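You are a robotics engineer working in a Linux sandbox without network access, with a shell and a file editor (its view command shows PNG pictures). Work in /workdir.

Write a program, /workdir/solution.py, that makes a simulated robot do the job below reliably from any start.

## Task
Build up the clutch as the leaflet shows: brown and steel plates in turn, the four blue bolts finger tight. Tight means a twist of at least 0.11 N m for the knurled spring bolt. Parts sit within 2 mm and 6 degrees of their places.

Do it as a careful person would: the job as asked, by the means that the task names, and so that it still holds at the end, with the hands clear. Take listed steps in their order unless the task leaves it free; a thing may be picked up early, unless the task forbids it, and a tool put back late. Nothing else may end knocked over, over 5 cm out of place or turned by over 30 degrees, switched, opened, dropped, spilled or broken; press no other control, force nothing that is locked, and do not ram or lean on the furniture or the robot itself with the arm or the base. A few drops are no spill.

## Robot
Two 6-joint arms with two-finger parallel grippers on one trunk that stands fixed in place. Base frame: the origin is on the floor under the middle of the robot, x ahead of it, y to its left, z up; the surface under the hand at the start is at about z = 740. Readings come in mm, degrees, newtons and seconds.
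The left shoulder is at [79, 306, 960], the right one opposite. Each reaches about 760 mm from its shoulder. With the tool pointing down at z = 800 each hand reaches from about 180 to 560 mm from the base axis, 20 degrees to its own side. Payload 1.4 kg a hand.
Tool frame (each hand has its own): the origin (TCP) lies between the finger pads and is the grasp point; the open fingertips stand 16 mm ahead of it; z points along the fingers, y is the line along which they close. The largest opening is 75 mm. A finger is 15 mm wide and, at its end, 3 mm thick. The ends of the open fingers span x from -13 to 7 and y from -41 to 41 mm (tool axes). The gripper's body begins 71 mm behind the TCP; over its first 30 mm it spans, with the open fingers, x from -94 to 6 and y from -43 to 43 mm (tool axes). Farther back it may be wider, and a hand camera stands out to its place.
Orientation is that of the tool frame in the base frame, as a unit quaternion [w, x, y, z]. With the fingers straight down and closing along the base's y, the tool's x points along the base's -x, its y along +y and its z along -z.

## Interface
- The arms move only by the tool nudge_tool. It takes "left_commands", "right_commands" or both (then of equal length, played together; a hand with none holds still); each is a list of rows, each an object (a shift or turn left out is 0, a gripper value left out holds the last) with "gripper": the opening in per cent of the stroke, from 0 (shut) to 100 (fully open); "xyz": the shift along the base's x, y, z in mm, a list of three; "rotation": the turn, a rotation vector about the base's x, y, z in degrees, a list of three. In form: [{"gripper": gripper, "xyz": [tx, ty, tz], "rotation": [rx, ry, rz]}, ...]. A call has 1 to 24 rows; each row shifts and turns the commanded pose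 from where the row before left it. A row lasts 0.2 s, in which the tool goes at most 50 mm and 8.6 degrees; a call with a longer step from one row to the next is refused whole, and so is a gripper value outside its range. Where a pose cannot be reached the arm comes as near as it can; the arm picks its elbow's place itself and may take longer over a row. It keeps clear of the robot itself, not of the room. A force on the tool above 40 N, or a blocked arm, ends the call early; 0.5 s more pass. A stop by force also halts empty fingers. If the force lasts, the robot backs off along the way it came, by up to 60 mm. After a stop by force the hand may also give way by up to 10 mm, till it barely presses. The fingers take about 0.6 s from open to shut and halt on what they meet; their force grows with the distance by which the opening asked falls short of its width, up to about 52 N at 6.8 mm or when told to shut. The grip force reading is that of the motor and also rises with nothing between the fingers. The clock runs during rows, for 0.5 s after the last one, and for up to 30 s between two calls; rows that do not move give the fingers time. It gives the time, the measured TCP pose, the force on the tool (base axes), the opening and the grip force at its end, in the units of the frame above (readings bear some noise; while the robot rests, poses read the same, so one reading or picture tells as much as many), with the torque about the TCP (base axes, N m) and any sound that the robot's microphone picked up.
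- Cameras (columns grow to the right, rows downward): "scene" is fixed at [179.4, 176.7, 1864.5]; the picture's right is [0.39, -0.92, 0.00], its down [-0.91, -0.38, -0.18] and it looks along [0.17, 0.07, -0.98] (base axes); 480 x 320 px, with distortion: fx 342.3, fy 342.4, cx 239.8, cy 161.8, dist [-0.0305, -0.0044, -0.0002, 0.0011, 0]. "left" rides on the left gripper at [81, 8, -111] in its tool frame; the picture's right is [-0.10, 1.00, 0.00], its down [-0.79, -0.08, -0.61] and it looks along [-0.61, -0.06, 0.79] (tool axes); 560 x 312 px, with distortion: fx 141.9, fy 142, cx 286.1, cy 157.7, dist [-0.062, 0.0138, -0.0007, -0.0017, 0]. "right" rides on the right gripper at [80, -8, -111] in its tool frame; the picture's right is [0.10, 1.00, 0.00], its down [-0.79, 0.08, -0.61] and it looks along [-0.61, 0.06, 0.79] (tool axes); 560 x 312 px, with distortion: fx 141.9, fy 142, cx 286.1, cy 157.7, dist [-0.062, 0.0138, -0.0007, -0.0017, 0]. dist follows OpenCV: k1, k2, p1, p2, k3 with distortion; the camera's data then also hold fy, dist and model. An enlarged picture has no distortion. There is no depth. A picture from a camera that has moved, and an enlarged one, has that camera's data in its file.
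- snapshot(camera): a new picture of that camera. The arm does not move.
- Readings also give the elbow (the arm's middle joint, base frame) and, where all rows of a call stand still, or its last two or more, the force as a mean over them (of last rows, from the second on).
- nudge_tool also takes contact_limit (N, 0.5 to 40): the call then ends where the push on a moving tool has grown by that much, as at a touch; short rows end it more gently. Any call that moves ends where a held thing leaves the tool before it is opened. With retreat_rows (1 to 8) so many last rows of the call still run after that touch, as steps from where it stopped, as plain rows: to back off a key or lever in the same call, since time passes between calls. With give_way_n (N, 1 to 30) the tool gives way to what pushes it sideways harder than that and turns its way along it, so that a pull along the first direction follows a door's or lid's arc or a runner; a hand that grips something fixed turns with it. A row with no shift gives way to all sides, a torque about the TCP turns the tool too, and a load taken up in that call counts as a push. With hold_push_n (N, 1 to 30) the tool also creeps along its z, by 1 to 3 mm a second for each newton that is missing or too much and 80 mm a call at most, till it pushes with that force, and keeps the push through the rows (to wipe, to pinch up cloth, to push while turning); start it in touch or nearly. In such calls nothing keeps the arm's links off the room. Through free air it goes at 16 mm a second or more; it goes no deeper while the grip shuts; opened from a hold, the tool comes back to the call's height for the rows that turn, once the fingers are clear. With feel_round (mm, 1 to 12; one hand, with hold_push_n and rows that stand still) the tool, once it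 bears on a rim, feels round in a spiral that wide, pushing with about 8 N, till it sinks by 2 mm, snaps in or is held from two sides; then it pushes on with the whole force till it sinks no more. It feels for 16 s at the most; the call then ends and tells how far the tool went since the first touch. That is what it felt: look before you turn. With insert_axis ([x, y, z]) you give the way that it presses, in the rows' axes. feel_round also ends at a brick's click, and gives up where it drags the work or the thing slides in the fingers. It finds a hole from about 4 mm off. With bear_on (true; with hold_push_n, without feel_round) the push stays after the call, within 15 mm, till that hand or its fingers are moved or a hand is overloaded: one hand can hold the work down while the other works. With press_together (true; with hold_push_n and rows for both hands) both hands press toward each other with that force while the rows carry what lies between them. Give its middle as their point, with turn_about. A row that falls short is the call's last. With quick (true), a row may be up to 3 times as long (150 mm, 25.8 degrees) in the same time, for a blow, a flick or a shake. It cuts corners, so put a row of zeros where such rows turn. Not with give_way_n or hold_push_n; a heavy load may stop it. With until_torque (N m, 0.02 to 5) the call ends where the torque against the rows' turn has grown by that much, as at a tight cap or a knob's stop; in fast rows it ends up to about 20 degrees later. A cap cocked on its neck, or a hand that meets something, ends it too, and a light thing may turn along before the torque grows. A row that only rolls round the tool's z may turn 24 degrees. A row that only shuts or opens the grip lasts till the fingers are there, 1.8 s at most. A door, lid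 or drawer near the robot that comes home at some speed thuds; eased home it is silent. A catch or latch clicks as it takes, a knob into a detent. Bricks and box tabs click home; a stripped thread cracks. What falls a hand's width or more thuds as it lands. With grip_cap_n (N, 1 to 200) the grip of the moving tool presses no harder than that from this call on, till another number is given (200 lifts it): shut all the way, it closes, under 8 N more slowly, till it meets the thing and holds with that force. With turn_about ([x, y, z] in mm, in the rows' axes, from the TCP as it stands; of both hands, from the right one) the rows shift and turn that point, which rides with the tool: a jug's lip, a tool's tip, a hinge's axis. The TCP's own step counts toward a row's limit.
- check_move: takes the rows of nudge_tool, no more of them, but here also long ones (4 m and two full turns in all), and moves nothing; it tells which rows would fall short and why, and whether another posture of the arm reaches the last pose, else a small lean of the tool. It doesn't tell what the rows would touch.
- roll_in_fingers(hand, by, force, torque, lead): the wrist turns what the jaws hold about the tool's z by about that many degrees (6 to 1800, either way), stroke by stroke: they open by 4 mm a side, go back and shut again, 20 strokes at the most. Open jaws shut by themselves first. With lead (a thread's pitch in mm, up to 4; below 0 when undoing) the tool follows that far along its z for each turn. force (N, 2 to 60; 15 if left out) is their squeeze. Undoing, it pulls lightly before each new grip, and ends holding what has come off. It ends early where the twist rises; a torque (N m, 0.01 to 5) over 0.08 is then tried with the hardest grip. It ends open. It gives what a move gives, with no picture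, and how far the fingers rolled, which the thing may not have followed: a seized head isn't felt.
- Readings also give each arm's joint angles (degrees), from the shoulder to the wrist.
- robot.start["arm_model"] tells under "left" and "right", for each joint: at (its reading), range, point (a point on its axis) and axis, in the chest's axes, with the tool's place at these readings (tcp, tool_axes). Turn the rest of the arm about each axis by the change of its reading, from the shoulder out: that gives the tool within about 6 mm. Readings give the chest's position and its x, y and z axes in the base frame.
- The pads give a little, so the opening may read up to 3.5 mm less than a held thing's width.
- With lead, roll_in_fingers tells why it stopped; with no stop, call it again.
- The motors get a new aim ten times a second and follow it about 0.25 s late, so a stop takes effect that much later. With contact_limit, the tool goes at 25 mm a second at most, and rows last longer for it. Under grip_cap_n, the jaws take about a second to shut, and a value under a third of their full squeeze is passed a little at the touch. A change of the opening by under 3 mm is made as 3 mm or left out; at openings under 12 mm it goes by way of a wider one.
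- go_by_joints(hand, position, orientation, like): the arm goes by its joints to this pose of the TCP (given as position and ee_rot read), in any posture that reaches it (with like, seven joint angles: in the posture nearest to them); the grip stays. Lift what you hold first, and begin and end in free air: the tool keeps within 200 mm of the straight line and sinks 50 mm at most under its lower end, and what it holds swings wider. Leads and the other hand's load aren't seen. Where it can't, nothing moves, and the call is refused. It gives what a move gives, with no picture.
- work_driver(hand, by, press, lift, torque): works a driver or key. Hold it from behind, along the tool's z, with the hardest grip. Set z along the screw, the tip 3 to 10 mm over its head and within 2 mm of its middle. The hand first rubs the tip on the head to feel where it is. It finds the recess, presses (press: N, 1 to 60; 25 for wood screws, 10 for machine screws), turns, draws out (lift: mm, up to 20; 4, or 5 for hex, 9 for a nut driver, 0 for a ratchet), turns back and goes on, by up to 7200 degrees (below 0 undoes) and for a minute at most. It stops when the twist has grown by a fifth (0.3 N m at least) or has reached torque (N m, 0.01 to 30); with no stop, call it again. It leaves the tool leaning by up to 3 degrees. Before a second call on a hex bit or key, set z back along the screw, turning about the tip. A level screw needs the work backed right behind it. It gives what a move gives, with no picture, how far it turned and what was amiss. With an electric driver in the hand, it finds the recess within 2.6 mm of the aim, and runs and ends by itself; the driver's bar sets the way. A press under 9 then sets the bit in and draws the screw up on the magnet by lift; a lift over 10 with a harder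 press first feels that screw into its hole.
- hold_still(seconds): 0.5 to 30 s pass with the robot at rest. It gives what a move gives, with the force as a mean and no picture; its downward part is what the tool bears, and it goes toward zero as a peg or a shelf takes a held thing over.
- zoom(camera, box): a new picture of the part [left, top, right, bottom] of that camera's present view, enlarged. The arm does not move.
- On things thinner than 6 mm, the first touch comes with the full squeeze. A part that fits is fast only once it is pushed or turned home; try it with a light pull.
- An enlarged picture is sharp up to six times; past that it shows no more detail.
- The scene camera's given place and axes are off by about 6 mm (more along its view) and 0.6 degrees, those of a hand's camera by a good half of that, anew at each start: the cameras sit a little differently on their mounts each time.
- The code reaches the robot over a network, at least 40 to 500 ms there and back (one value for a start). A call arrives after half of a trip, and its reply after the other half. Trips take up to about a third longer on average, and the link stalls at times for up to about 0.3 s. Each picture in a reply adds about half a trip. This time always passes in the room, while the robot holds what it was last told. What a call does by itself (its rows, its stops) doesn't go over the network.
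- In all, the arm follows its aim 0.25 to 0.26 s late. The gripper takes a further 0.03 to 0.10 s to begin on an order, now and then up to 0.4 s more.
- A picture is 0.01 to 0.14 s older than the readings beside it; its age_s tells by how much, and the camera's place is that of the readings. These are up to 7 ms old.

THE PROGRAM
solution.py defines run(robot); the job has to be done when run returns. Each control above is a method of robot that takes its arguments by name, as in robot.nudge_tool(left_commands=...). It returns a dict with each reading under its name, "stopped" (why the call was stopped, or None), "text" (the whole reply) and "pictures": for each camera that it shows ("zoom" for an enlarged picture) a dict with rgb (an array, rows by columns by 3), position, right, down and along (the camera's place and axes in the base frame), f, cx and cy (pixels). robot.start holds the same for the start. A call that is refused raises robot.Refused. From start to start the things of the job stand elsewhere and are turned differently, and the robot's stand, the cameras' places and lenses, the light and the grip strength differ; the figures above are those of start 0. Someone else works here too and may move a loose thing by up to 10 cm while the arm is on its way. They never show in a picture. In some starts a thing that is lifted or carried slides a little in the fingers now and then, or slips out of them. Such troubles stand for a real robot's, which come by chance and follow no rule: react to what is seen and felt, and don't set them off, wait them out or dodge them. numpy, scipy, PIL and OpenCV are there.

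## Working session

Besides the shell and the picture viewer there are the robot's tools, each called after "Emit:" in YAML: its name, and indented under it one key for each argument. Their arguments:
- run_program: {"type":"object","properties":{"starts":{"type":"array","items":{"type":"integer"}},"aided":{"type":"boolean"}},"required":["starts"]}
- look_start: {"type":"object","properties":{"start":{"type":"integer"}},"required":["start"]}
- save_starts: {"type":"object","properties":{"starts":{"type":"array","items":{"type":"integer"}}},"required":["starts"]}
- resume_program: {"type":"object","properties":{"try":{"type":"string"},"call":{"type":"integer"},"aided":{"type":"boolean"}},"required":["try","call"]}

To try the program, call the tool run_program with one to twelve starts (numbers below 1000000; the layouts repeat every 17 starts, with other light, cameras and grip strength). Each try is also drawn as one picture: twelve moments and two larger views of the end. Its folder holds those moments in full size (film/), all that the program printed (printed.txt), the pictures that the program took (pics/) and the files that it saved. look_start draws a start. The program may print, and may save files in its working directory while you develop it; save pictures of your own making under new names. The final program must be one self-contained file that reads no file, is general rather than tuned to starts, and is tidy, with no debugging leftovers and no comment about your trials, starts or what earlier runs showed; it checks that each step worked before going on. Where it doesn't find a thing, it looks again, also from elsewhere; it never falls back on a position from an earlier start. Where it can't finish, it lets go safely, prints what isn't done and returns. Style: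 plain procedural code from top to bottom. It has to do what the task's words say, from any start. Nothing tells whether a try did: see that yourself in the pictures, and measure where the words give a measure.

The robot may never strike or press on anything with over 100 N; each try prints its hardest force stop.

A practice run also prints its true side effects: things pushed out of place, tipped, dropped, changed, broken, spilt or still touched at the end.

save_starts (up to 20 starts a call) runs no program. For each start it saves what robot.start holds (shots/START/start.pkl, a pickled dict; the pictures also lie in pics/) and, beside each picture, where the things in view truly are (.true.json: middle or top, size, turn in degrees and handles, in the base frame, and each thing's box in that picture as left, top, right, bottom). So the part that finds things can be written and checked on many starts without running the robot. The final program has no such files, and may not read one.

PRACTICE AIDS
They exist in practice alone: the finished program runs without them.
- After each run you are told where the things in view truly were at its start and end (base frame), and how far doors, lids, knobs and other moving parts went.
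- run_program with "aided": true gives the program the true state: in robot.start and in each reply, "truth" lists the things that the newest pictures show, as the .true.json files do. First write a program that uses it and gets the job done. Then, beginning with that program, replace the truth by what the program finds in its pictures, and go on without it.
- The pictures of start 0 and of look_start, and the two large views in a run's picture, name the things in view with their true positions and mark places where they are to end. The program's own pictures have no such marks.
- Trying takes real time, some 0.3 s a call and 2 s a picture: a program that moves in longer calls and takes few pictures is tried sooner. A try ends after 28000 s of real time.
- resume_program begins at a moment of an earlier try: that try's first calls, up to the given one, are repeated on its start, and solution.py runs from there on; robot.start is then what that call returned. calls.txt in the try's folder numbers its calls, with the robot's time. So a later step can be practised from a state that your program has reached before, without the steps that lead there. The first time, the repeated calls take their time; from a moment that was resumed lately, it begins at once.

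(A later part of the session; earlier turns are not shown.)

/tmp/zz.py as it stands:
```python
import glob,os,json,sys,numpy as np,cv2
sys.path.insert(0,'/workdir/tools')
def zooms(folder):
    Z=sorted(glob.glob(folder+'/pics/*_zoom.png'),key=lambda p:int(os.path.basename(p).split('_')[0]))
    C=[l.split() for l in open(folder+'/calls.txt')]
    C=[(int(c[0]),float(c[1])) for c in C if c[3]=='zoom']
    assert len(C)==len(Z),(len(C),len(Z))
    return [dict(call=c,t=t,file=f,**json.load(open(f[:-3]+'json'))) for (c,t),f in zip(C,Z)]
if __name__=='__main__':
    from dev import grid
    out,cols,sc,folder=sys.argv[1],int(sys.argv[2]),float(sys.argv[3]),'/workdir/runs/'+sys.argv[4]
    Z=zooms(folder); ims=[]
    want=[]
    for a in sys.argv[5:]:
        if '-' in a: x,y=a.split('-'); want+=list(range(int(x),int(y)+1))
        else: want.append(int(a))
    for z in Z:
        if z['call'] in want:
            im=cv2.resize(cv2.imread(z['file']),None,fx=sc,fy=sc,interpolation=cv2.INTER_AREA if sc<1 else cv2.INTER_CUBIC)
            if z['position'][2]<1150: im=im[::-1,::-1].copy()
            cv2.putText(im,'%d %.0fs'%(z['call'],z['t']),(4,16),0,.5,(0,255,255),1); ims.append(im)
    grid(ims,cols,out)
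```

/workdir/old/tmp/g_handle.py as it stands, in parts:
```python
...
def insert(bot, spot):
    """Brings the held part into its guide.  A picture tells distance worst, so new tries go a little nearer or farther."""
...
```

View /workdir/runs/041_start860/film.png

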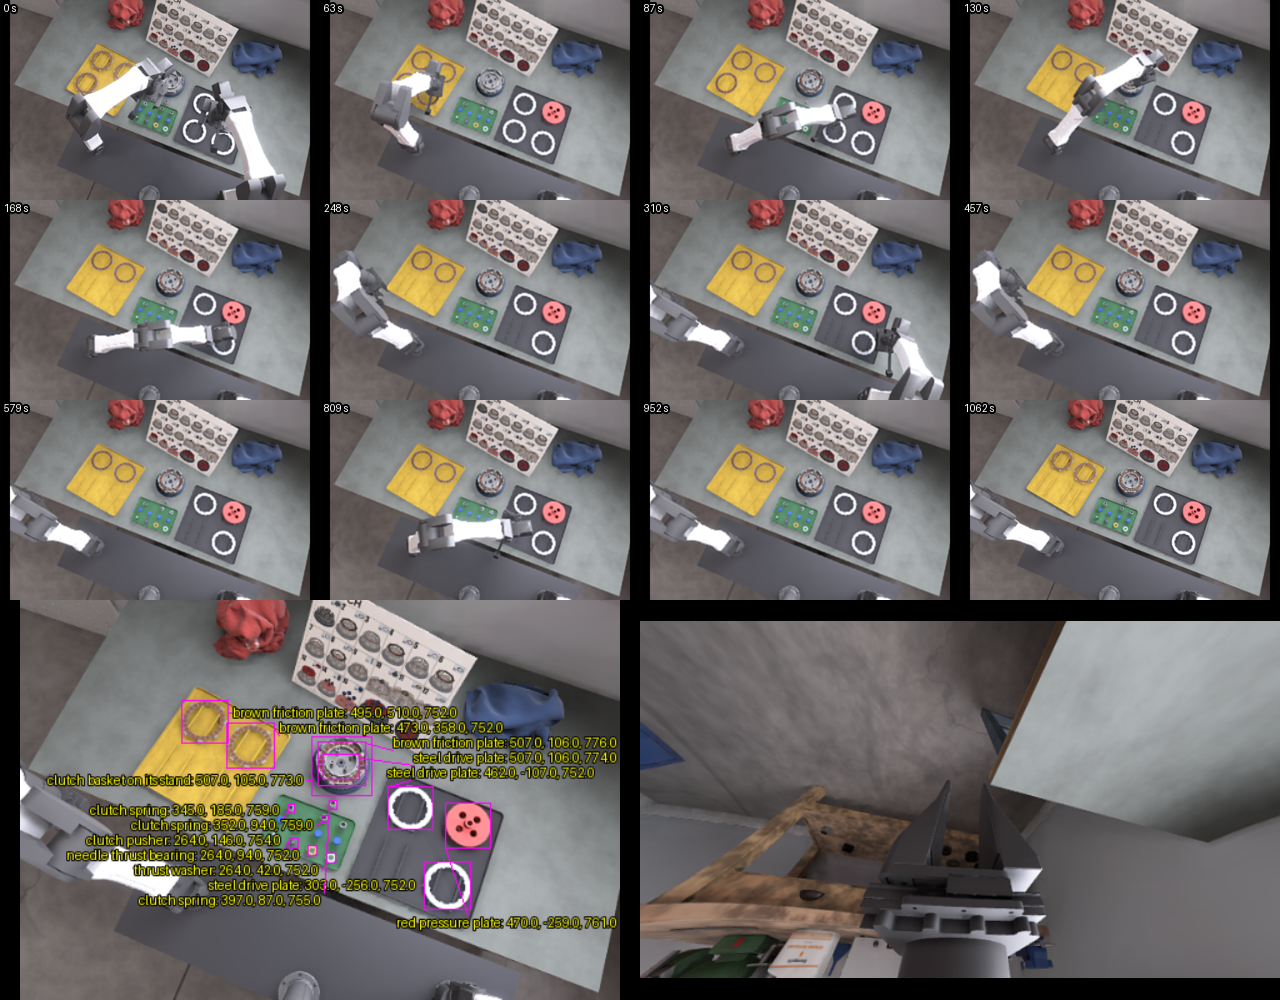

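```bash
cd /workdir && cat src/i_bolts.py src/e_motion.py
```

```text
# ---------------------------------------------------------------- turning the bolts
# A stroke is a list of tool poses round a post, for fingertips at the level of the post's foot.

BOSS_TOP = 69.0
LEAST_TWIST = 0.11
AMPLE_TWIST = 2 * LEAST_TWIST
LIGHT_GRIP, FIRM_GRIP, HARDEST_GRIP = 14, 40, 200


def bolt_height(bot, post, guesses):
    """The height of the bolt's head over the table, from a picture; None if it isn't seen in the post."""
    view = see_basket(bot, 12, outline(bot["shift"][BUILDER] @ post, 12, BOLT_TIGHT, max(guesses) + 14))
    axis = bot["shift"][BUILDER] @ post
    view["hidden"] = covering(bot, BUILDER, with_held=False)
    pose, share = max([refit(view, bolt_shape, axis @ flat(0, 0, guess), (0.25, 0.25, 3, 0.3, 0.3, 1), first=(6, 5))
                       for guess in guesses], key=lambda fit: fit[1])
    off = (inv(axis) @ pose)[:3, 3]
    draw(view, bolt_shape, pose, share, 'bolt')
    say('   bolt', share, off)
    return off[2] if share > 0.5 and np.hypot(*off[:2]) < 2.5 and BOLT_TIGHT - 2 < off[2] < 81 else None


def find_head(bot, spot):
    """Like bolt_height, for a bolt at any depth, with more looks from other sides if need be."""
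    post = locate(bot, "basket") @ flat(*spot, 0)
    head = bolt_height(bot, post, np.arange(BOLT_TIGHT, 80, 2))
    for aside in [(0, 0), (0, 90), (0, -90)]:
        if head is None:
            watch_from(bot, BUILDER, post[:2, 3] + aside, 60)
            head = bolt_height(bot, post, np.arange(BOLT_TIGHT, 80, 2))
    return head


def swing_room(axis, toward, lean, way, elbow):
    """How far the hand can swing one way round an axis while its elbow stays bent by this much."""
    for angle in range(0, 76, 4):
        T = axis @ flat(0, 0, 80) @ grasp_pose(FINGERTIPS, toward + way * angle, lean)
        if joint_margin(BUILDER, T) < 7 or inverse(BUILDER, T)[2] < elbow or apply(T, CAMERA_BODY)[0] < TRUNK_FRONT:
            break
    return angle - 4


def plan_stroke(bot, post, troubles):
    """The longest easy clockwise stroke round the post, and its angle.  A stretched arm sways, so it is stretched only
    as far as need be, and each trouble shortens the stroke."""
    axis = bot["shift"][BUILDER] @ post
    toward = bearing_of(axis[:3, 3], shoulder(BUILDER)) - yaw_of(axis)
    for elbow in (62, 55, 47):
        options = [(lean, [swing_room(axis, toward, lean, way, elbow) for way in (1, -1)]) for lean in range(12, 57, 4)]
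        lean, ends = max(options, key=lambda option: sum(option[1]) - 1.3 * option[0])
        if sum(ends) >= 64:
            break
    if sum(ends) < 20:
        raise RuntimeError("the bolt is out of reach")
    before, after = [max(min(end, 24), end - 8 * troubles) for end in ends]
    say('stroke', elbow, lean, before, after)
    headings = np.linspace(toward + before, toward - after, int(np.ceil((before + after) / 34)) + 1)
    return [post @ grasp_pose(FINGERTIPS, heading, lean) for heading in headings], before + after


def stroke_sighting(bot, pose, height):
    return {"goal": bot["shift"][BUILDER] @ raised(pose, height), "up": bot["shift"][BUILDER][:3, 2],
            "point": [0, 0, FINGER_END]}


def learn_stroke(bot, stroke, height, opening):
    """Swings the empty hand over the bolt.  Gives where it has to be sent for each pose of the stroke, and where it is
    sent now."""
    def sight(pose=stroke[0]):
        see_basket(bot, 20)
        return stroke_sighting(bot, pose, height)

    travel(bot, BUILDER, stroke_sighting(bot, stroke[0], height)["goal"], opening)
    path = [steer(bot, BUILDER, sight, 0.0, 13.0, 3.0, (-2.0, 3.0), 3.0)["goal"]]
    sent, shift_at_start = bot["pose"][BUILDER], bot["shift"][BUILDER]
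    for before, pose in zip(stroke, stroke[1:]):
        goal = path[-1] @ inv(before) @ pose
        move(bot, BUILDER, [(goal, 12)], origin=sent)
        sent = goal
        shift, turn = difference(bot["pose"][BUILDER], sight(pose)["goal"])
        say('   learn', shift, turn)
        path.append(frame(goal[:3, 3] + shift, exp6(np.r_[0, 0, 0, turn])[:3, :3] @ goal[:3, :3]))
    bot["shift"][BUILDER] = shift_at_start
    return path, sent


def twist_on(bot, hold):
    """The torque with which the bolt bears against the hand, with the joints' friction in it.  `hold` is its axis in
    the tool frame."""
    axis, reply = bot["pose"][BUILDER] @ hold, bot["reply"]
    lever = (bot["pose"][BUILDER] - axis)[:3, 3] / 1000
    torque = np.array(reply[BUILDER + "_moment"]) + np.cross(lever, reply[BUILDER + "_wrist_force"])
    return float(torque @ axis[:3, 2])


def swing(bot, sent, poses, squeeze):
    """Grips the bolt and turns the hand through the poses.  The fingers may slide round the head.  Gives where the hand
    is sent now."""
    rows = [grip_row(0)] + rows_through(sent, [(T, 12) for T in poses]) + [STILL] * 3
    stopped = play(bot, BUILDER, rows, grip_cap_n=squeeze)
    if stopped and "left the tool" not in stopped:
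        raise RuntimeError(f"the {BUILDER} arm stopped: {stopped}")
    return bot["pose"][BUILDER] if stopped or fell_short(bot) else poses[-1]


def swing_back(bot, sent, passed, start, width):
    """Lets go of the bolt, swings back along the passed poses, well over the boss, and comes down at the start."""
    rows = rows_through(sent, [(raised(T, 16), 8) for T in [sent] + passed[::-1]] + way_down(BUILDER, start, 16))
    rows[3].update(grip_row(width + 14))
    send(bot, BUILDER, [grip_row(width + 4)] + rows + [STILL])


def tighten(bot, spot, head, troubles):
    """Turns the bolt in a post, stroke by stroke, till it is down and a firm grip has twice felt it tight."""
    post, width = locate(bot, "basket") @ flat(*spot, 0), KINDS["bolt"]["width"]
    stroke, angle = plan_stroke(bot, post, troubles)
    hold = inv(stroke[0]) @ post
    learned, sent = learn_stroke(bot, stroke, head + 19, width + 14)
    start = raised(learned[0], -16.5)
    move(bot, BUILDER, [(T, 12) for T in learned[-2:0:-1]] + way_down(BUILDER, start, 16), origin=sent)
    free, felt, doubts = [], [], 0

    def sight():
        nonlocal head, doubts
        seen = bolt_height(bot, post, head + np.array([0, -2, 2]))
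        head, doubts = (head, doubts + 1) if seen is None else ((head + seen) / 2, doubts)
        return stroke_sighting(bot, stroke[0], max(head + 2.5, BOSS_TOP + 2))

    for count in range(int(360 * 11 / angle)):
        goal = steer(bot, BUILDER, sight, 0.0, 15.0, 3.0, (-1.8, 1.8), 4.0)["goal"]
        sent = bot["pose"][BUILDER]
        start = frame((sent + goal)[:3, 3] / 2, goal[:3, :3])
        path = [frame((goal - learned[0])[:3, 3]) @ T for T in learned[1:]]
        if head > BOLT_TIGHT + 1.5 and count < 360 * 8 / angle or not free:
            made, sent = len(path), swing(bot, sent, path, LIGHT_GRIP)
            free.append(twist_on(bot, hold))
            say('  stroke', count, 'head', head, 'twist', free[-1], bot['opening'][BUILDER], bot['reply']['left_finger_force'], (bot['pose'][BUILDER] - path[-1])[:3, 3], bot['reply']['left_wrist_force'])
        else:
            weak = felt[0] < AMPLE_TWIST if felt else count > 360 * 8 / angle
            friction, peak = np.clip(np.median(free), -0.05, 0.15), 0.0
            for made in range(1, len(path) + 1):
                sent = swing(bot, sent, [path[made - 1]], HARDEST_GRIP if weak else FIRM_GRIP)
                say('  firm', count, made, 'head', head, 'twist', twist_on(bot, hold) - friction, bot['opening'][BUILDER], bot['reply']['left_finger_force'], (bot['pose'][BUILDER] - path[made - 1])[:3, 3], np.linalg.norm(difference(bot['pose'][BUILDER], path[made - 1])[1]))
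                if bot["opening"][BUILDER] > width - 4 and head < BOLT_TIGHT + 1.3:
                    peak = max(peak, twist_on(bot, hold) - friction)
                if peak > AMPLE_TWIST:
                    break
            felt += [peak] * bool(peak > 1.4 * LEAST_TWIST)
        if bot["opening"][BUILDER] > width - 4:
            head, doubts = max(BOLT_TIGHT, head - angle / 360 * made / len(path)), max(0, doubts - 1)
        else:
            doubts += 2
        if len(felt) == 2 or doubts > 5:
            break
        swing_back(bot, sent, path[:made - 1], start, width)
    send(bot, BUILDER, [grip_row(width + 4)])
    lift(bot, BUILDER, 50, bot["shift"][BUILDER][:3, 2], sent)
    if len(felt) < 2:
        raise RuntimeError("the bolt doesn't get tight")
    print(f"bolt: tight, with twists of {felt[0]:.2f} and {felt[1]:.2f} N m")


# ---------------------------------------------------------------- moving the arms
# Poses are in the frame of the readings.  That frame is off by millimetres and degrees, so each goal
# comes from a fresh picture and each move is made relative to where the hand reads now.

SIDE_STEP = np.array([0.9, 0.0, -0.8, 0.8, 1.5, 2.0])
REVERSAL = np.array([0.0, -0.8, 0.0, 1.0, 0.0, 0.0])
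JOINT_LOW = np.array([-140.0, -80.0, 36.0, -82.0, 10.0, -110.0])
JOINT_HIGH = np.array([165.0, 110.0, 168.0, 82.0, 170.0, 110.0])
STROKE = 75.0
STILL = {"xyz": [0, 0, 0]}
CARRY_HEIGHT = TABLE + 100.0


def camera_pose(picture):
    axes = np.array([picture["right"], picture["down"], picture["along"]], float).T
    return frame(picture["position"], Rotation.from_matrix(axes).as_matrix())


def take_reading(bot, reply):
    bot["reply"] = reply
    for hand in SIDE:
        w, x, y, z = reply[hand + "_ee_rot"]
        bot["pose"][hand] = frame(reply[hand + "_position"], Rotation.from_quat([x, y, z, w]).as_matrix())
        bot["opening"][hand] = reply[hand + "_opening"]


def connect(robot):
    """What the program knows.  Places are noted as the scene camera sees them; each hand sees them a little shifted.
    "loose" is the point where the part in work left the fingers, till it is seated, set down or gripped again."""
    pictures = robot.start["pictures"]
    bot = {"robot": robot, "lens": pictures, "pose": {"scene": camera_pose(pictures["scene"])}, "opening": {},
           "held": dict.fromkeys(SIDE), "places": {name: [] for name in KINDS},
           "shift": dict.fromkeys(pictures, np.eye(4)), "solids": list(BASKET_SOLIDS), "last shift": {}, "mistaken": [],
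           "vacated": [], "failed grips": [], "steps": list(STEPS), "loose": None, "first scene": None,
           "grey": np.ones(3)}
    take_reading(bot, robot.start)
    bot["given mount"] = {camera: inv(pose) @ camera_pose(pictures[camera]) for camera, pose in bot["pose"].items()}
    bot["mount"] = dict(bot["given mount"])
    return bot


def tool_rotation(yaw, lean):
    """Fingers down and leaning toward `yaw`, closing level across it."""
    return rot(2, yaw) @ rot(1, -lean) @ np.diag([-1.0, 1.0, -1.0])


def heading_of(T):
    return np.degrees(np.arctan2(-T[0, 1], T[1, 1]))


def raised(T, height, up=(0, 0, 1)):
    return frame(height * np.asarray(up, float)) @ T


def joint_margin(hand, T):
    q = inverse(hand, T)
    return -90.0 if q is None else float(np.minimum(q - JOINT_LOW, JOINT_HIGH - q).min())


def difference(start, end):
    """Shift and rotation vector, in base axes, from one pose to another."""
    return end[:3, 3] - start[:3, 3], Rotation.from_matrix(end[:3, :3] @ start[:3, :3].T).as_rotvec(degrees=True)


def between(start, end, step=36.0):
    """Evenly spaced poses after the start, up to the end."""
    shift, turn = difference(start, end)
    count = int(max(1, np.ceil(np.linalg.norm(shift) / step), np.ceil(np.linalg.norm(turn) / 8.0)))
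    return [frame(start[:3, 3] + shift * k / count, exp6(np.r_[0, 0, 0, turn * k / count])[:3, :3] @ start[:3, :3])
            for k in range(1, count + 1)]


def row_from(start, end):
    shift, turn = difference(start, end)
    return {"xyz": [round(float(v), 3) for v in shift], "rotation": [round(float(v), 4) for v in turn]}


def fell_short(bot):
    """Whether the last call ended early at a row that the arm couldn't reach."""
    return "out of reach" in bot["reply"]["text"]


def play(bot, hand, rows, **options):
    """Plays rows; tells why they were stopped, if they were."""
    for first in range(0, len(rows), 24):
        take_reading(bot, bot["robot"].nudge_tool(**{hand + "_commands": rows[first:first + 24]}, **options))
        if bot["reply"]["stopped"] or fell_short(bot):
            break
    return bot["reply"]["stopped"]


def lose_hold(bot, hand):
    held, bot["held"][hand] = bot["held"][hand], None
    bot["loose"] = apply(inv(bot["shift"][hand]) @ bot["pose"][hand], held["pose"][:3, 3])


def send(bot, hand, rows, **options):
    """Plays rows.  A stop, or a part that is gone from the fingers, ends the attempt."""
    stopped, held = play(bot, hand, rows, **options), bot["held"][hand]
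    if held and (bot["opening"][hand] < held["part"]["width"] - 6 or "left the tool" in str(stopped)):
        lose_hold(bot, hand)
        raise RuntimeError(f"the {held['part']['name']} slipped out of the fingers")
    if stopped:
        raise RuntimeError(f"the {hand} arm stopped: {stopped}")


def grip_row(opening):
    return {"gripper": float(np.clip(100 * opening / STROKE, 0, 100))}


def rows_through(start, legs):
    poses = [start]
    for pose, step in legs:
        poses += between(poses[-1], pose, step)
    return [row_from(*pair) for pair in zip(poses, poses[1:])]


def move(bot, hand, legs, opening=None, rest=1, origin=None):
    """Goes through legs of (pose, mm per row).  A hand that presses on something is short of its aim: `origin` then
    tells where it was last sent."""
    rows = rows_through(bot["pose"][hand] if origin is None else origin, legs) + [STILL] * rest
    if opening is not None:
        rows[0] = {**rows[0], **grip_row(opening)}
    send(bot, hand, rows)
    if np.linalg.norm((bot["pose"][hand] - legs[-1][0])[:3, 3]) > 30:
        raise RuntimeError(f"the {hand} arm fell short of its goal")


def joints_turned(hand, T, turns):
    q = inverse(hand, T)
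    return T if q is None else forward(hand, q + turns)


def way_down(hand, goal, height, up=(0, 0, 1)):
    """Legs that always bring each joint to the goal from the same side, so that its friction and play repeat."""
    top = raised(goal, height, up)
    return [(joints_turned(hand, top, SIDE_STEP), 36), (top, 5), (raised(goal, 4, up), 6), (goal, 2)]


def lift(bot, hand, height, up=(0, 0, 1), origin=None):
    """Straight up, with a lead for the joints that have to reverse against their friction."""
    here = bot["pose"][hand]
    lead = joints_turned(hand, here, REVERSAL)
    move(bot, hand, [(lead, 36), (raised(lead, 16, up), 4), (raised(here, height, up), 12)], origin=origin, rest=2)


def cruise(hand, start, end):
    """Legs along the straight line, kept away from the arm's own base; by the joints if one would reach its end."""
    nearest, poses = min(290.0, *[distance_from(hand, T) for T in (start, end)]), []
    for T in between(start, end, 40):
        out = np.r_[T[:2, 3] - shoulder(hand)[:2], 0]
        poses.append(frame(out * max(0.0, nearest / np.linalg.norm(out) - 1)) @ T)
    joints = [inverse(hand, T) for T in (start, end)]
    if min(joint_margin(hand, T) for T in poses) < -1 and all(q is not None for q in joints):
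        poses = [forward(hand, q) for q in np.linspace(*joints, len(poses) + 1)[1:]]
        poses = [raised(T, max(0.0, min(start[2, 3], end[2, 3]) - T[2, 3])) for T in poses]
    return [(T, 48) for T in poses]


def travel(bot, hand, goal, opening=None):
    """Up to carrying height, across, and down to the goal."""
    here, held = bot["pose"][hand], bot["held"][hand]
    height = CARRY_HEIGHT + FINGER_END + (held["part"]["tip"] - held["part"]["low"] if held else 0)
    start, end = [raised(T, max(0.0, height - T[2, 3])) for T in (here, raised(goal, 12))]
    legs = [(start, 36)] + cruise(hand, start, end) if apart(goal, here) > 25 else []
    move(bot, hand, legs + way_down(hand, goal, 12), opening, rest=2)


def park(bot, hand):
    """Takes the hand out to its own side, clear of the work and of the other arm."""
    goal = frame(shoulder(hand) + polar(290, 80 * SIDE[hand], -30), tool_rotation(80 * SIDE[hand], 0))
    if np.linalg.norm((goal - bot["pose"][hand])[:3, 3]) > 40:
        travel(bot, hand, goal)
```

```bash
cd /workdir && sed -n 72,130p runs/041_start860/calls.txt | awk '{printf "%s | ", $0} NR%6==0{print ""}'; python3 /tmp/zz.py /tmp/a.png 4 0.6 041_start860 76-135; python3 - <<'E'
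import sys; sys.path.insert(0,'/tmp')
from zz import *
for z in zooms('/workdir/runs/041_start860'):
    if 76<=z['call']<=150: print(z['call'],z['t'],np.round(z['position']),np.round(z['along'],2),round(z['f']))
E
grep -n "zoom" runs/041_start853/calls.txt | awk -F'[: ]' '{print $2":"int($3)}' | sed -n 380,520p | xargs; grep -n "zoom" runs/041_start866/calls.txt | awk -F'[: ]' '{print $2":"int($3)}' | sed -n 190,420p | xargs
```

```text
72 100.4 s zoom | 73 102.8 s nudge_tool | 74 102.9 s zoom | 75 104.3 s nudge_tool | 76 104.5 s zoom | 77 105.8 s nudge_tool | 
78 108.5 s nudge_tool | 79 108.7 s zoom | 80 113.5 s nudge_tool | 81 113.6 s zoom | 82 117.5 s nudge_tool | 83 119.5 s nudge_tool | 
84 119.6 s zoom | 85 121.7 s nudge_tool | 86 121.8 s zoom | 87 122.8 s nudge_tool | 88 125.2 s nudge_tool | 89 130.4 s nudge_tool | 
90 130.5 s zoom | 91 131.0 s zoom | 92 133.7 s nudge_tool | 93 133.8 s zoom | 94 136.2 s nudge_tool | 95 136.3 s zoom | 
96 137.9 s nudge_tool | 97 138.0 s zoom | 98 139.2 s hold_still | 99 139.3 s zoom | 100 140.4 s nudge_tool | 101 143.2 s nudge_tool | 
102 143.3 s zoom | 103 147.8 s nudge_tool | 104 147.9 s zoom | 105 152.9 s nudge_tool | 106 153.0 s zoom | 107 156.8 s nudge_tool | 
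108 156.9 s zoom | 109 159.4 s nudge_tool | 110 159.5 s zoom | 111 162.2 s nudge_tool | 112 162.2 s zoom | 113 164.9 s nudge_tool | 
114 165.0 s zoom | 115 167.7 s nudge_tool | 116 167.7 s zoom | 117 170.4 s nudge_tool | 118 170.5 s zoom | 119 173.0 s nudge_tool | 
120 173.1 s zoom | 121 175.8 s nudge_tool | 122 175.9 s zoom | 123 178.6 s nudge_tool | 124 178.6 s zoom | 125 181.3 s nudge_tool | 
126 181.4 s zoom | 127 184.1 s nudge_tool | 128 184.2 s zoom | 129 186.4 s nudge_tool | 130 187.2 s nudge_tool | 76 104.5 [422. 194. 895.] [ 0.74 -0.31 -0.6 ] 334
79 108.7 [420. 198. 945.] [ 0.74 -0.32 -0.59] 338
81 113.6 [252. 450. 894.] [ 0.74  0.09 -0.67] 209
84 119.6 [254. 466. 873.] [ 0.74  0.14 -0.65] 307
86 121.8 [254. 468. 861.] [ 0.75  0.14 -0.65] 296
90 130.5 [406. 143. 949.] [ 0.48 -0.6  -0.64] 233
91 131.0 [406. 143. 949.] [ 0.48 -0.6  -0.64] 304
93 133.8 [403. 138. 918.] [ 0.47 -0.6  -0.65] 304
95 136.3 [401. 142. 907.] [ 0.47 -0.6  -0.64] 300
97 138.0 [401. 142. 902.] [ 0.47 -0.6  -0.64] 293
99 139.3 [401. 142. 902.] [ 0.47 -0.6  -0.64] 291
102 143.3 [400. 145. 952.] [ 0.47 -0.6  -0.65] 316
104 147.9 [ 200. -174.  891.] [ 0.9  -0.33 -0.29] 216
106 153.0 [ 242. -132.  860.] [ 0.64 -0.75 -0.15] 216
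108 156.9 [ 242. -128.  817.] [ 0.63 -0.77 -0.15] 488
110 159.5 [ 243. -124.  807.] [ 0.63 -0.76 -0.15] 482
112 162.2 [ 243. -122.  806.] [ 0.62 -0.77 -0.16] 485
114 165.0 [ 243. -123.  806.] [ 0.62 -0.77 -0.16] 489
116 167.7 [ 244. -122.  806.] [ 0.61 -0.77 -0.16] 488
118 170.5 [ 242. -123.  804.] [ 0.63 -0.76 -0.16] 484
120 173.1 [ 242. -123.  803.] [ 0.63 -0.76 -0.15] 482
122 175.9 [ 243. -123.  802.] [ 0.63 -0.76 -0.15] 482
124 178.6 [ 243. -123.  801.] [ 0.63 -0.76 -0.16] 482
126 181.4 [ 244. -122.  799.] [ 0.62 -0.77 -0.16] 489
128 184.2 [ 242. -124.  799.] [ 0.63 -0.76 -0.16] 482
134 199.1 [ 119.   12. 1843.] [ 0.25  0.09 -0.97] 992
135 199.2 [ 119.   12. 1843.] [ 0.25  0.09 -0.97] 690
138 208.3 [ 201. -174.  888.] [ 0.9  -0.33 -0.29] 214
142 224.5 [ 202. -339.  915.] [ 0.65  0.18 -0.74] 249
146 239.9 [ 208. -170.  889.] [ 0.89 -0.33 -0.31] 215
150 255.8 [ 204. -341.  914.] [ 0.65  0.19 -0.73] 244
902:1976 906:1991 910:2007 916:2028 917:2028 920:2037 922:2040 924:2044 926:2049 927:2050 930:2059 931:2059 932:2060 933:2060 934:2061 935:2061 938:2078 939:2078 942:2087 943:2088 946:2097 948:2100 950:2104 952:2109 953:2110 956:2120 957:2120 958:2121 959:2121 960:2122 961:2122 964:2136 965:2137 966:2138 967:2138 968:2139 969:2139 970:2140 971:2140 972:2141 973:2141 974:2142 976:2151 977:2153 978:2153 979:2154 980:2154 981:2155 982:2155 983:2156 984:2156 986:2165 987:2167 988:2167 989:2167 990:2168 991:2168 993:2178 994:2178 996:2186 997:2186 1000:2195 1002:2199 1004:2202 1006:2207 1007:2208 1010:2217 1011:2218 1012:2218 1013:2219 1014:2219 1015:2220 1018:2236 1019:2237 1020:2238 1021:2238 1022:2239 1023:2239 1024:2240 1025:2240 1026:2241 1027:2241 1028:2242 1030:2251 1031:2252 1032:2253 1033:2253 1034:2254 1035:2254 1036:2255 1037:2255 1038:2256 1039:2256 1041:2266 1042:2267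 1043:2268 1044:2269 1045:2269 1046:2270 1047:2270 1048:2271 1049:2271 1050:2271 1052:2281 1053:2281 1056:2290 1057:2291 1060:2300 1062:2303 1064:2307 1066:2311 1067:2312 1070:2322 1071:2322 1072:2323 1073:2323 1074:2324 1075:2324 1076:2325 1079:2341 1080:2343 1081:2343 1082:2344 1083:2344 1084:2345 1085:2345 1086:2346 1087:2346 1088:2346 1089:2347 1090:2347 1092:2358 1093:2359 1094:2360 1095:2360 1096:2361 1097:2361 1098:2362 1099:2362 1100:2363 1101:2363
371:691 373:694 375:698 377:701 379:703 381:705 383:707 387:713 389:718 390:719 392:723 394:726 396:729 398:733 405:749 406:750 409:759 410:760 415:774 416:775 419:783 420:785 421:785 422:786 423:786 424:786 425:787 426:787 427:788 428:788 429:789 430:789 431:789 432:790 433:790 435:799 436:801 437:801 438:802 439:802 440:802 441:803 442:803 443:804 444:804 445:805 446:805 447:805 448:806 449:806 450:807 451:807 452:808 454:818 455:820 456:820 457:821 458:821 459:821 460:822 461:822 462:823 463:823 464:824 465:824 466:824 467:825 468:825 469:826 470:826 471:827 473:838 474:838 475:839 476:839 477:840 478:840 479:840 480:841 481:841 482:842 483:842 484:843 485:843 486:844 487:844 488:844 489:845 490:845 495:868 496:870 497:870 498:870 499:871 500:871 501:872 502:872 503:873 504:873 505:873 506:874 507:874 508:875 509:875 510:876 511:876 512:877 513:877 518:900 519:901 520:901 521:902 522:902 523:903 524:903 525:903 526:904 527:904 528:905 529:905 530:906 531:906 532:906 533:907 534:907 535:908 536:908 539:923 540:923 541:924 542:924 543:925 544:925 545:925 546:926 549:945 550:946 551:947 552:947 553:947 554:948 555:948 556:949 557:949 558:950 559:950 561:965 562:966 563:966 564:967 565:967 566:967 567:968 568:968 569:969 570:969 575:993 576:993 577:994 578:994 579:995 580:995 581:996 582:996 583:997 584:997 585:997 586:998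 591:1022 592:1023 593:1023 594:1023 595:1024 596:1024 597:1025 598:1025 599:1026 600:1026 602:1044 603:1044 604:1045 605:1045 606:1046 607:1046 608:1046 609:1047 610:1047 611:1048 616:1076 617:1077 618:1077 619:1078 620:1078 621:1078 622:1079 623:1079 624:1080 625:1080 626:1081 631:1108 632:1109 633:1109 634:1109 635:1110 636:1110 637:1111 638:1111 639:1112 640:1112 642:1121 643:1121 644:1122 645:1122 646:1123 647:1123 648:1124 649:1124 650:1124 651:1125 652:1125 657:1151 658:1152 659:1153 660:1153 661:1154 662:1154 663:1154 664:1155 665:1155 666:1156 667:1156
```

View /tmp/a.png

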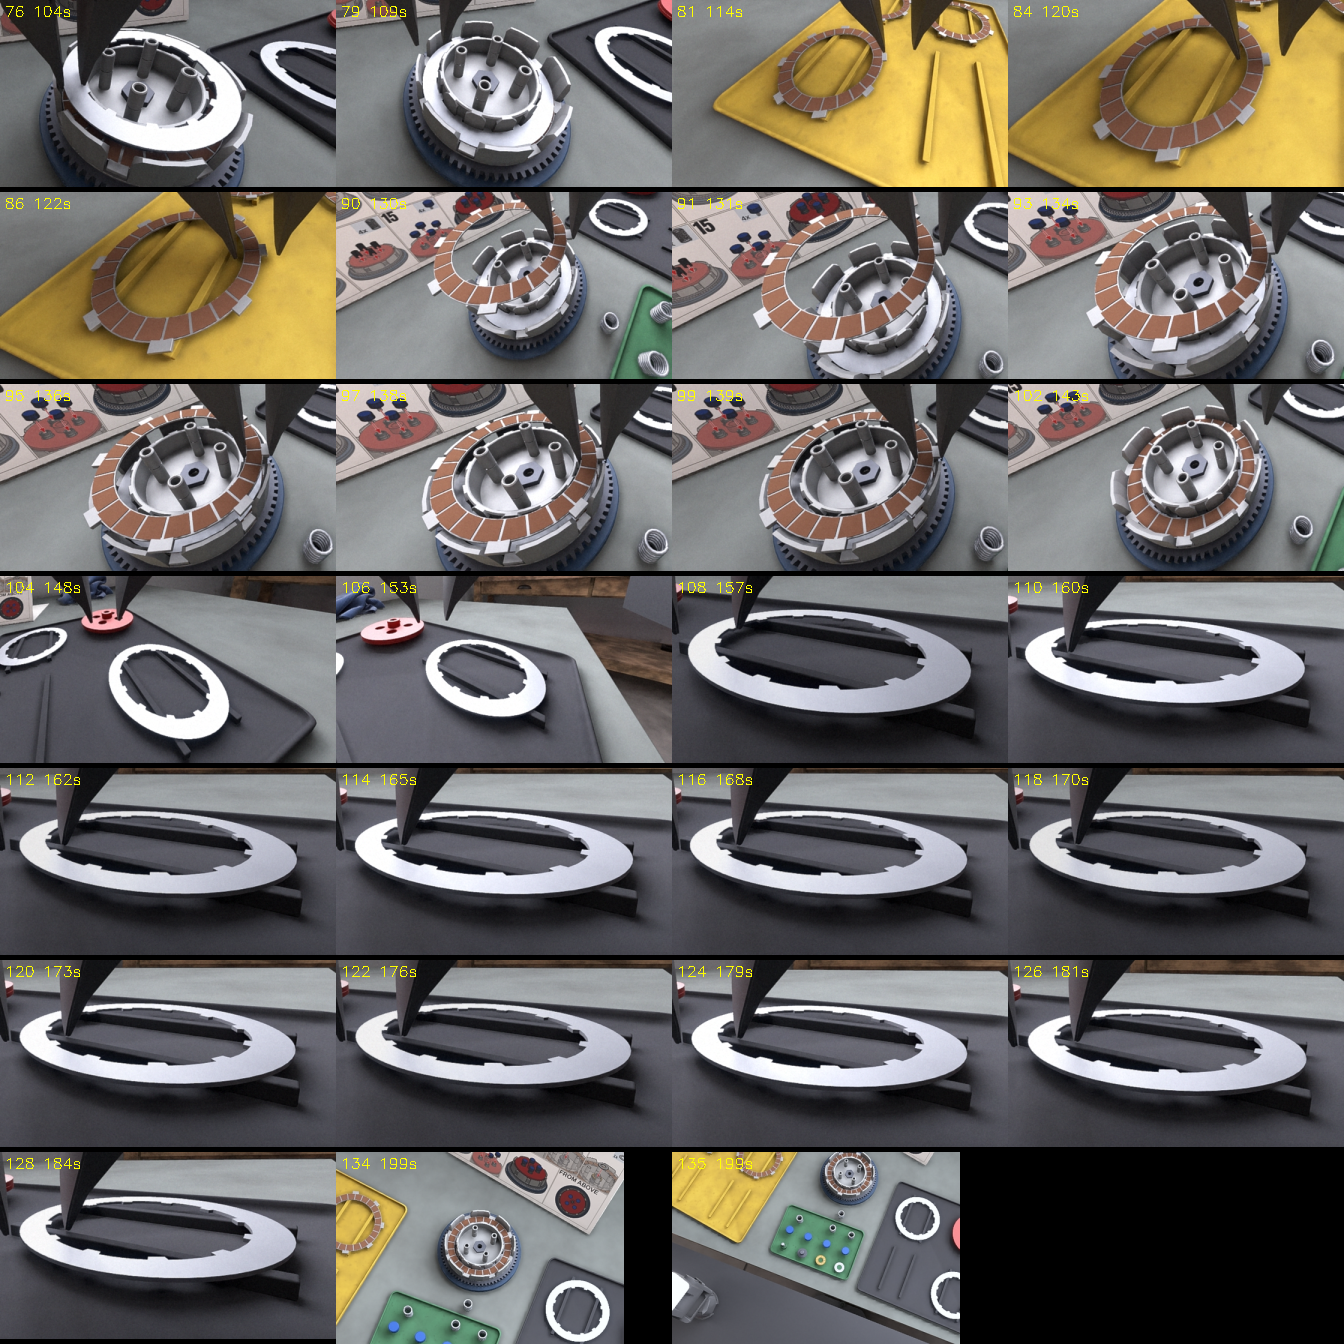

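View /workdir/runs/041_start853/film.png

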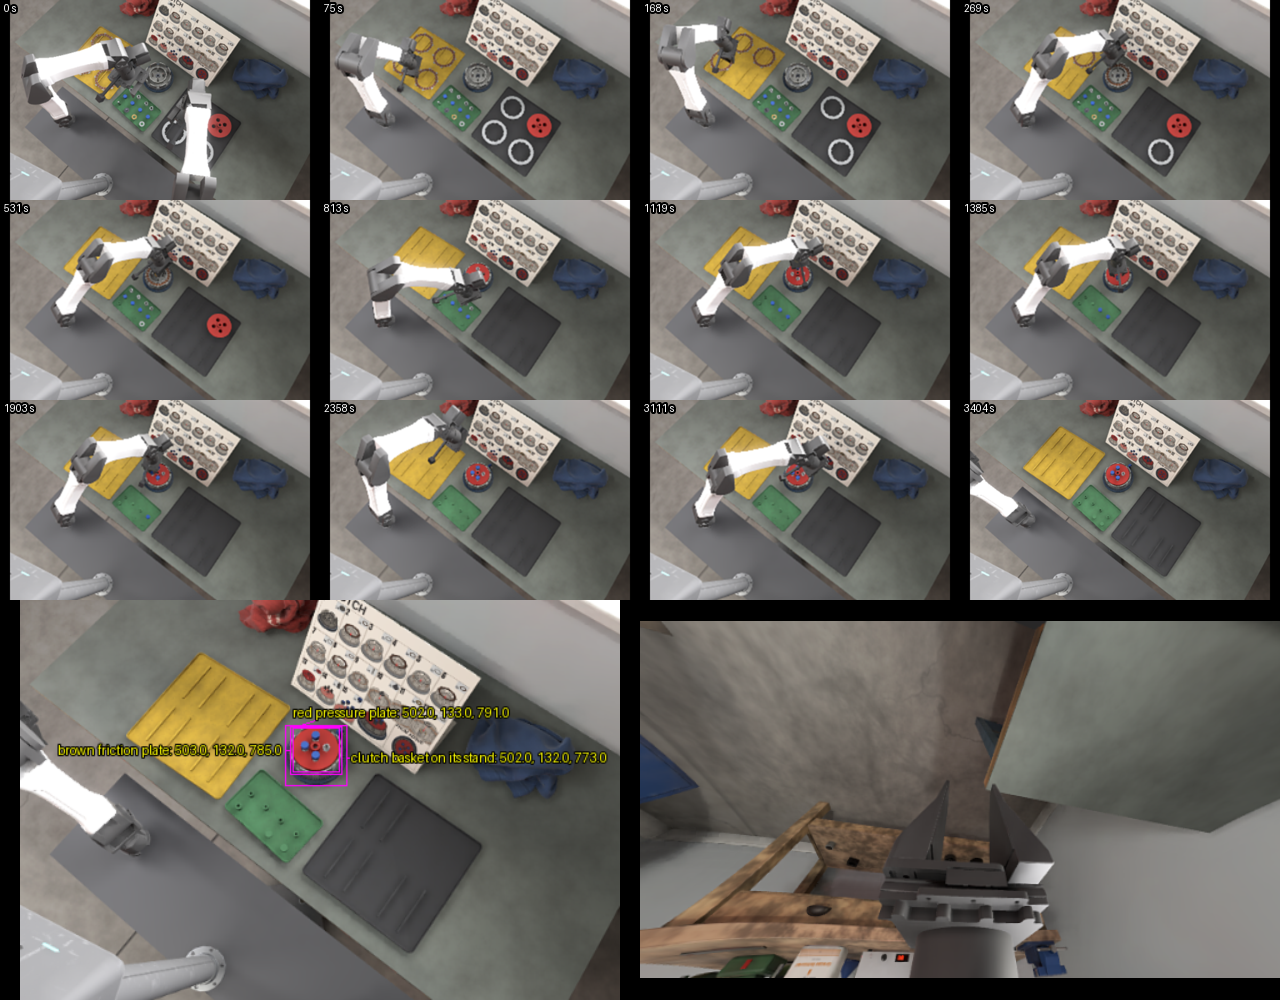

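View /workdir/runs/041_start866/film.png

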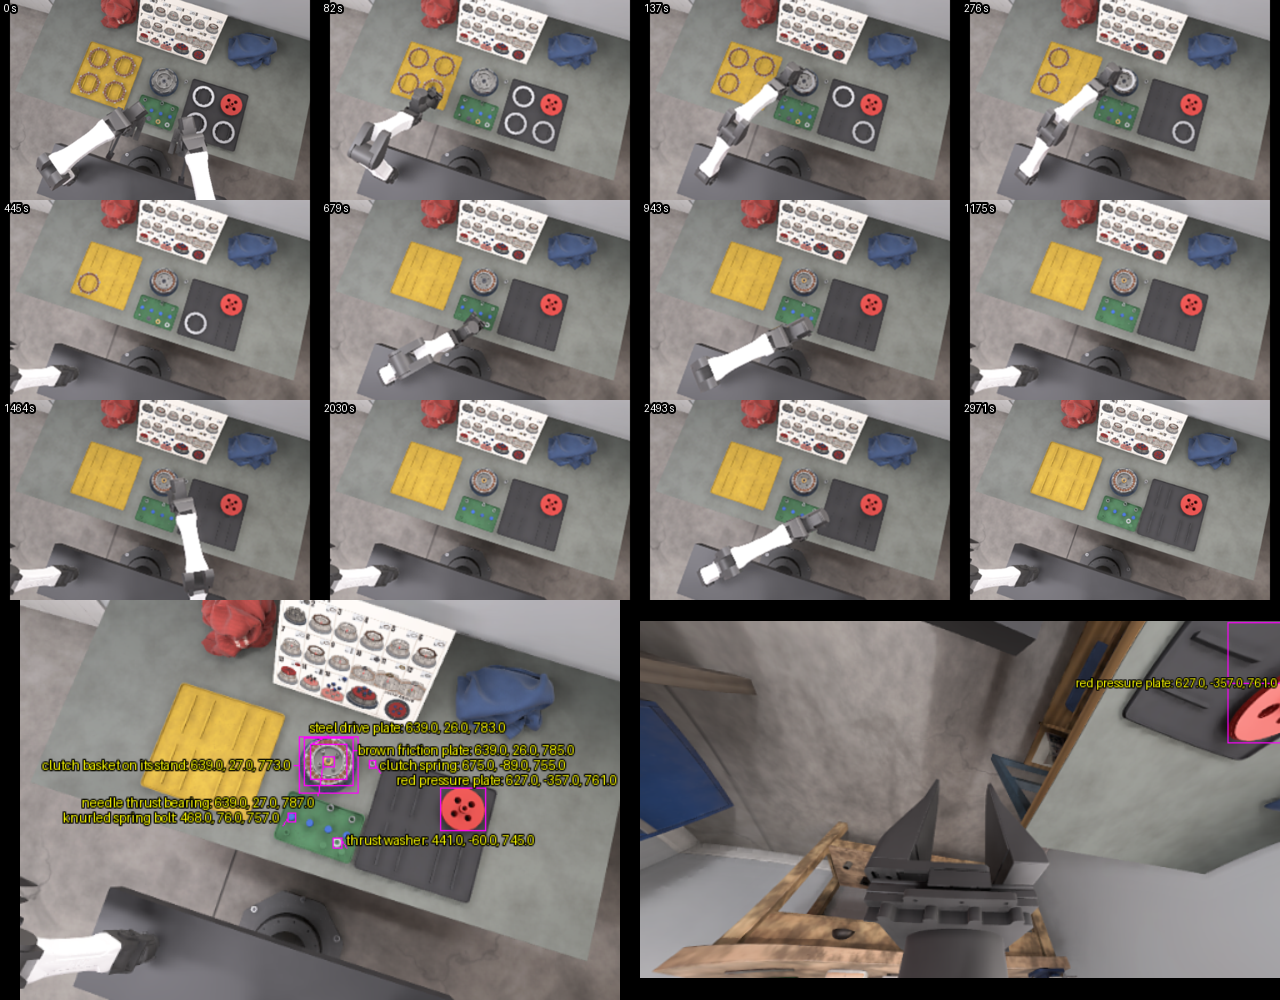

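```bash
cd /workdir && python3 /tmp/zz.py /tmp/a.png 5 0.55 041_start853 858-927; python3 /tmp/zz.py /tmp/b.png 5 0.55 041_start866 352-416; sed -n 862,930p runs/041_start853/calls.txt | awk '{printf "%s:%s:%s ", $1,$2,substr($4,1,1)}'; echo; sed -n 352,418p runs/041_start866/calls.txt | awk '{printf "%s:%s:%s ", $1,$2,substr($4,1,1)}'; sed -n 240,294p src/d_shapes.py
```

```text
862:1907.5:z 863:1913.1:n 864:1913.4:z 865:1913.9:z 866:1917.6:n 867:1918.0:z 868:1920.5:n 869:1920.9:z 870:1922.5:n 871:1925.3:n 872:1929.6:n 873:1929.9:z 874:1930.4:z 875:1933.5:n 876:1933.9:z 877:1936.5:n 878:1936.9:z 879:1939.9:n 880:1940.3:z 881:1942.3:n 882:1942.7:z 883:1944.3:n 884:1944.7:z 885:1946.3:n 886:1949.1:n 887:1949.5:z 888:1954.4:n 889:1954.7:z 890:1957.8:n 891:1958.2:z 892:1960.5:n 893:1960.8:z 894:1963.1:n 895:1963.5:z 896:1965.8:n 897:1966.2:z 898:1968.5:n 899:1968.8:z 900:1974.8:n 901:1976.2:n 902:1976.5:z 903:1983.5:n 904:1989.6:n 905:1991.6:n 906:1991.9:z 907:1999.6:n 908:2005.5:n 909:2007.5:n 910:2007.8:z 911:2015.7:n 912:2016.9:n 913:2019.7:n 914:2025.4:n 915:2027.6:n 916:2028.0:z 917:2028.6:z 918:2035.4:n 919:2037.1:n 920:2037.5:z 921:2040.6:n 922:2040.9:z 923:2044.4:n 924:2044.8:z 925:2048.8:n 926:2049.1:z 927:2050.3:z 928:2057.2:n 929:2059.0:n 930:2059.3:z 
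352:658.0:n 353:659.4:n 354:662.2:n 355:662.6:z 356:667.2:n 357:667.4:z 358:668.5:z 359:672.7:n 360:673.0:z 361:675.5:n 362:675.8:z 363:678.8:n 364:679.1:z 365:680.5:n 366:683.3:n 367:687.5:n 368:687.8:z 369:688.4:z 370:691.4:n 371:691.6:z 372:694.6:n 373:694.9:z 374:697.7:n 375:698.0:z 376:701.1:n 377:701.4:z 378:703.3:n 379:703.6:z 380:705.1:h 381:705.4:z 382:707.0:n 383:707.3:z 384:709.0:n 385:710.4:n 386:713.4:n 387:713.6:z 388:718.3:n 389:718.6:z 390:719.4:z 391:723.5:n 392:723.8:z 393:726.4:n 394:726.6:z 395:729.4:n 396:729.7:z 397:732.7:n 398:733.0:z 399:734.6:n 400:736.0:n 401:737.0:n 402:740.7:n 403:746.5:n 404:749.2:n 405:749.5:z 406:750.0:z 407:756.2:n 408:759.1:n 409:759.4:z 410:760.1:z 411:763.2:n 412:766.1:n 413:771.7:n 414:774.3:n 415:774.6:z 416:775.0:z 417:781.0:n 418:783.2:n     solids = [((0, 0), *solid) for solid in solids]
    return {"name": name, "shape": shape, "rough": shape, "solids": solids, "rest": rest, "sure": 0.7, "period": 0,
            "yaws": (0,), "radius": max(solid[2] for solid in solids), "low": min(solid[3] for solid in solids),
            "top": max(solid[4] for solid in solids), "fallen": False, **more}


def part_of(name, shape, solids, rest, width, tip, touch, mouth, need, **more):
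    return {"bare": shape, "width": width, "tip": tip, "touch": touch, "mouth": mouth, "need": need, "gap": 14.0,
            "offset": 0.0, "headings": (0, 5), "loose": 1.0, "pitch": 3.0, "extra": 0.0, "tolerance": 0.9, "stands": [],
            "tilts": (0, 90), "press": 0.0, "squeeze": 200, "slant": 0.0, **kind_of(name, shape, solids, rest, **more)}


PLATE = {"tolerance": 1.3, "stands": ["steel plate", "brown plate"], "tilts": (0, 13, 25, 35, 44)}
RING = {"gap": 11.0, "loose": 0.7, "slant": 8.0, "stands": ["needle bearing"], "tilts": (0, 28, 45)}
KINDS = {kind["name"]: kind for kind in [
    kind_of("basket", basket_shape, [(0, 80, 0, 13), (0, 66, 13, 66)], rest=0.0, period=90, yaws=range(0, 90, 6)),
    kind_of("green tray", green_tray_shape, [(0, 126, 0, 12)], rest=0.0, period=180, yaws=range(-18, 19, 6), sure=0.6),
    part_of("brown plate", brown_shape, [(47.5, 60, 0, 3)],
            rest=11.0, width=17.5, tip=-1.5, touch=1.5, mouth=54.0, need=-1.0, radius=65, offset=56.25,
            headings=(0, 45), period=45, yaws=range(0, 45, 5), rough=rough_brown_shape, **PLATE),
    part_of("steel plate", steel_shape, [(45, 59, 0, 2)],
            rest=11.0, width=13.1, tip=-1.8, touch=1.0, mouth=52.0, need=-3.0, offset=52.4,
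            headings=(15, 30), period=30, yaws=range(0, 30, 5), **PLATE),
    part_of("push rod", standing_rod_shape, [(0, 4, 0, 36)],
            rest=4.0, width=8.0, tip=20.0, touch=28.0, mouth=NUT_TOP, need=4.0, extra=3.0, loose=0.3, bare=rod_shape),
    part_of("pusher", standing_pusher_shape, [(0, 8.4, 0, 6.3), (0, 12.8, 6.3, 8.9), (0, 5.7, 8.9, 21)],
            rest=4.0, width=11.5, tip=11.5, touch=16.0, mouth=42.0, need=2.5, extra=2.0, gap=24.0, loose=0.6,
            bare=pusher_shape, sure=0.75, stands=["pusher"], tilts=(0, 55, 123, 180)),
    part_of("needle bearing", lying_bearing_shape, [(6.4, 12.8, 0, 2.2)],
            rest=11.0, width=25.6, tip=-2.8, touch=1.0, mouth=57.5, need=3.0, extra=3.0,
            sure=0.86, brass=True, bare=bearing_shape, rough=bearing_shape, **RING),
    part_of("washer", lying_washer_shape, [(6.4, 12.8, 0, 1.5)],
            rest=11.0, width=25.6, tip=-2.8, touch=0.7, mouth=57.5, need=3.0, extra=2.0,
            sure=0.88, brass=False, bare=washer_shape, rough=washer_shape, **RING),
    part_of("pressure plate", red_shape, [(0, 58, 12, 20), (0, 38, 0, 12), (0, 12, 20, 33.8)],
            rest=4.0, width=23.8, tip=23.0, touch=28.5, mouth=POST_TOP, need=25.0, extra=3.0, gap=16.0,
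            period=90, yaws=range(0, 90, 10), stands=PLATE["stands"], tilts=(0, 14, 27)),
    part_of("spring", spring_shape, [(0, 8.3, 0, 30.5)],
            rest=2.0, width=16.5, tip=18.0, touch=25.0, mouth=POST_TOP, need=13.0, loose=0.6,
            yaws=range(0, 360, 60), sure=0.66, stands=["pusher"]),
    part_of("bolt", bolt_shape, [(0, 3, -13, 0), (0, 9.9, 0, 10.8)],
            rest=18.4, width=19.7, tip=1.5, touch=6.0, mouth=79.0, need=3.2, loose=0.5, pitch=1.0, tilts=(0, 90, 180)),
]}
SMALL_PARTS = ["push rod", "pusher", "needle bearing", "washer", "spring", "bolt"]
REVERSIBLE = ["push rod", "spring"]
SOCKET_TOPS = {"push rod": 18.0, "needle bearing": 11.0, "washer": 11.0, "bolt": 18.4}

# The leaflet's steps: the part, its spot in the basket and its height there.  Springs and bolts go in crosswise.
MIDDLE = np.zeros(2)
CROSSWISE = [POSTS[k] for k in (0, 2, 1, 3)]
BOLT_TIGHT = 66.0
STEPS = [(("brown plate", "steel plate")[k % 2], MIDDLE, 29.8 + 4.6 * (k // 2) + 2.7 * (k % 2)) for k in range(7)]
STEPS += [("push rod", MIDDLE, 6.0), ("pusher", MIDDLE, 37.0), ("needle bearing", MIDDLE, 45.7),
          ("washer", MIDDLE, 47.9), ("pressure plate", MIDDLE, 35.0)]
STEPS += [("spring", post, 37.0) for post in CROSSWISE] + [("bolt", post, BOLT_TIGHT) for post in CROSSWISE]
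```

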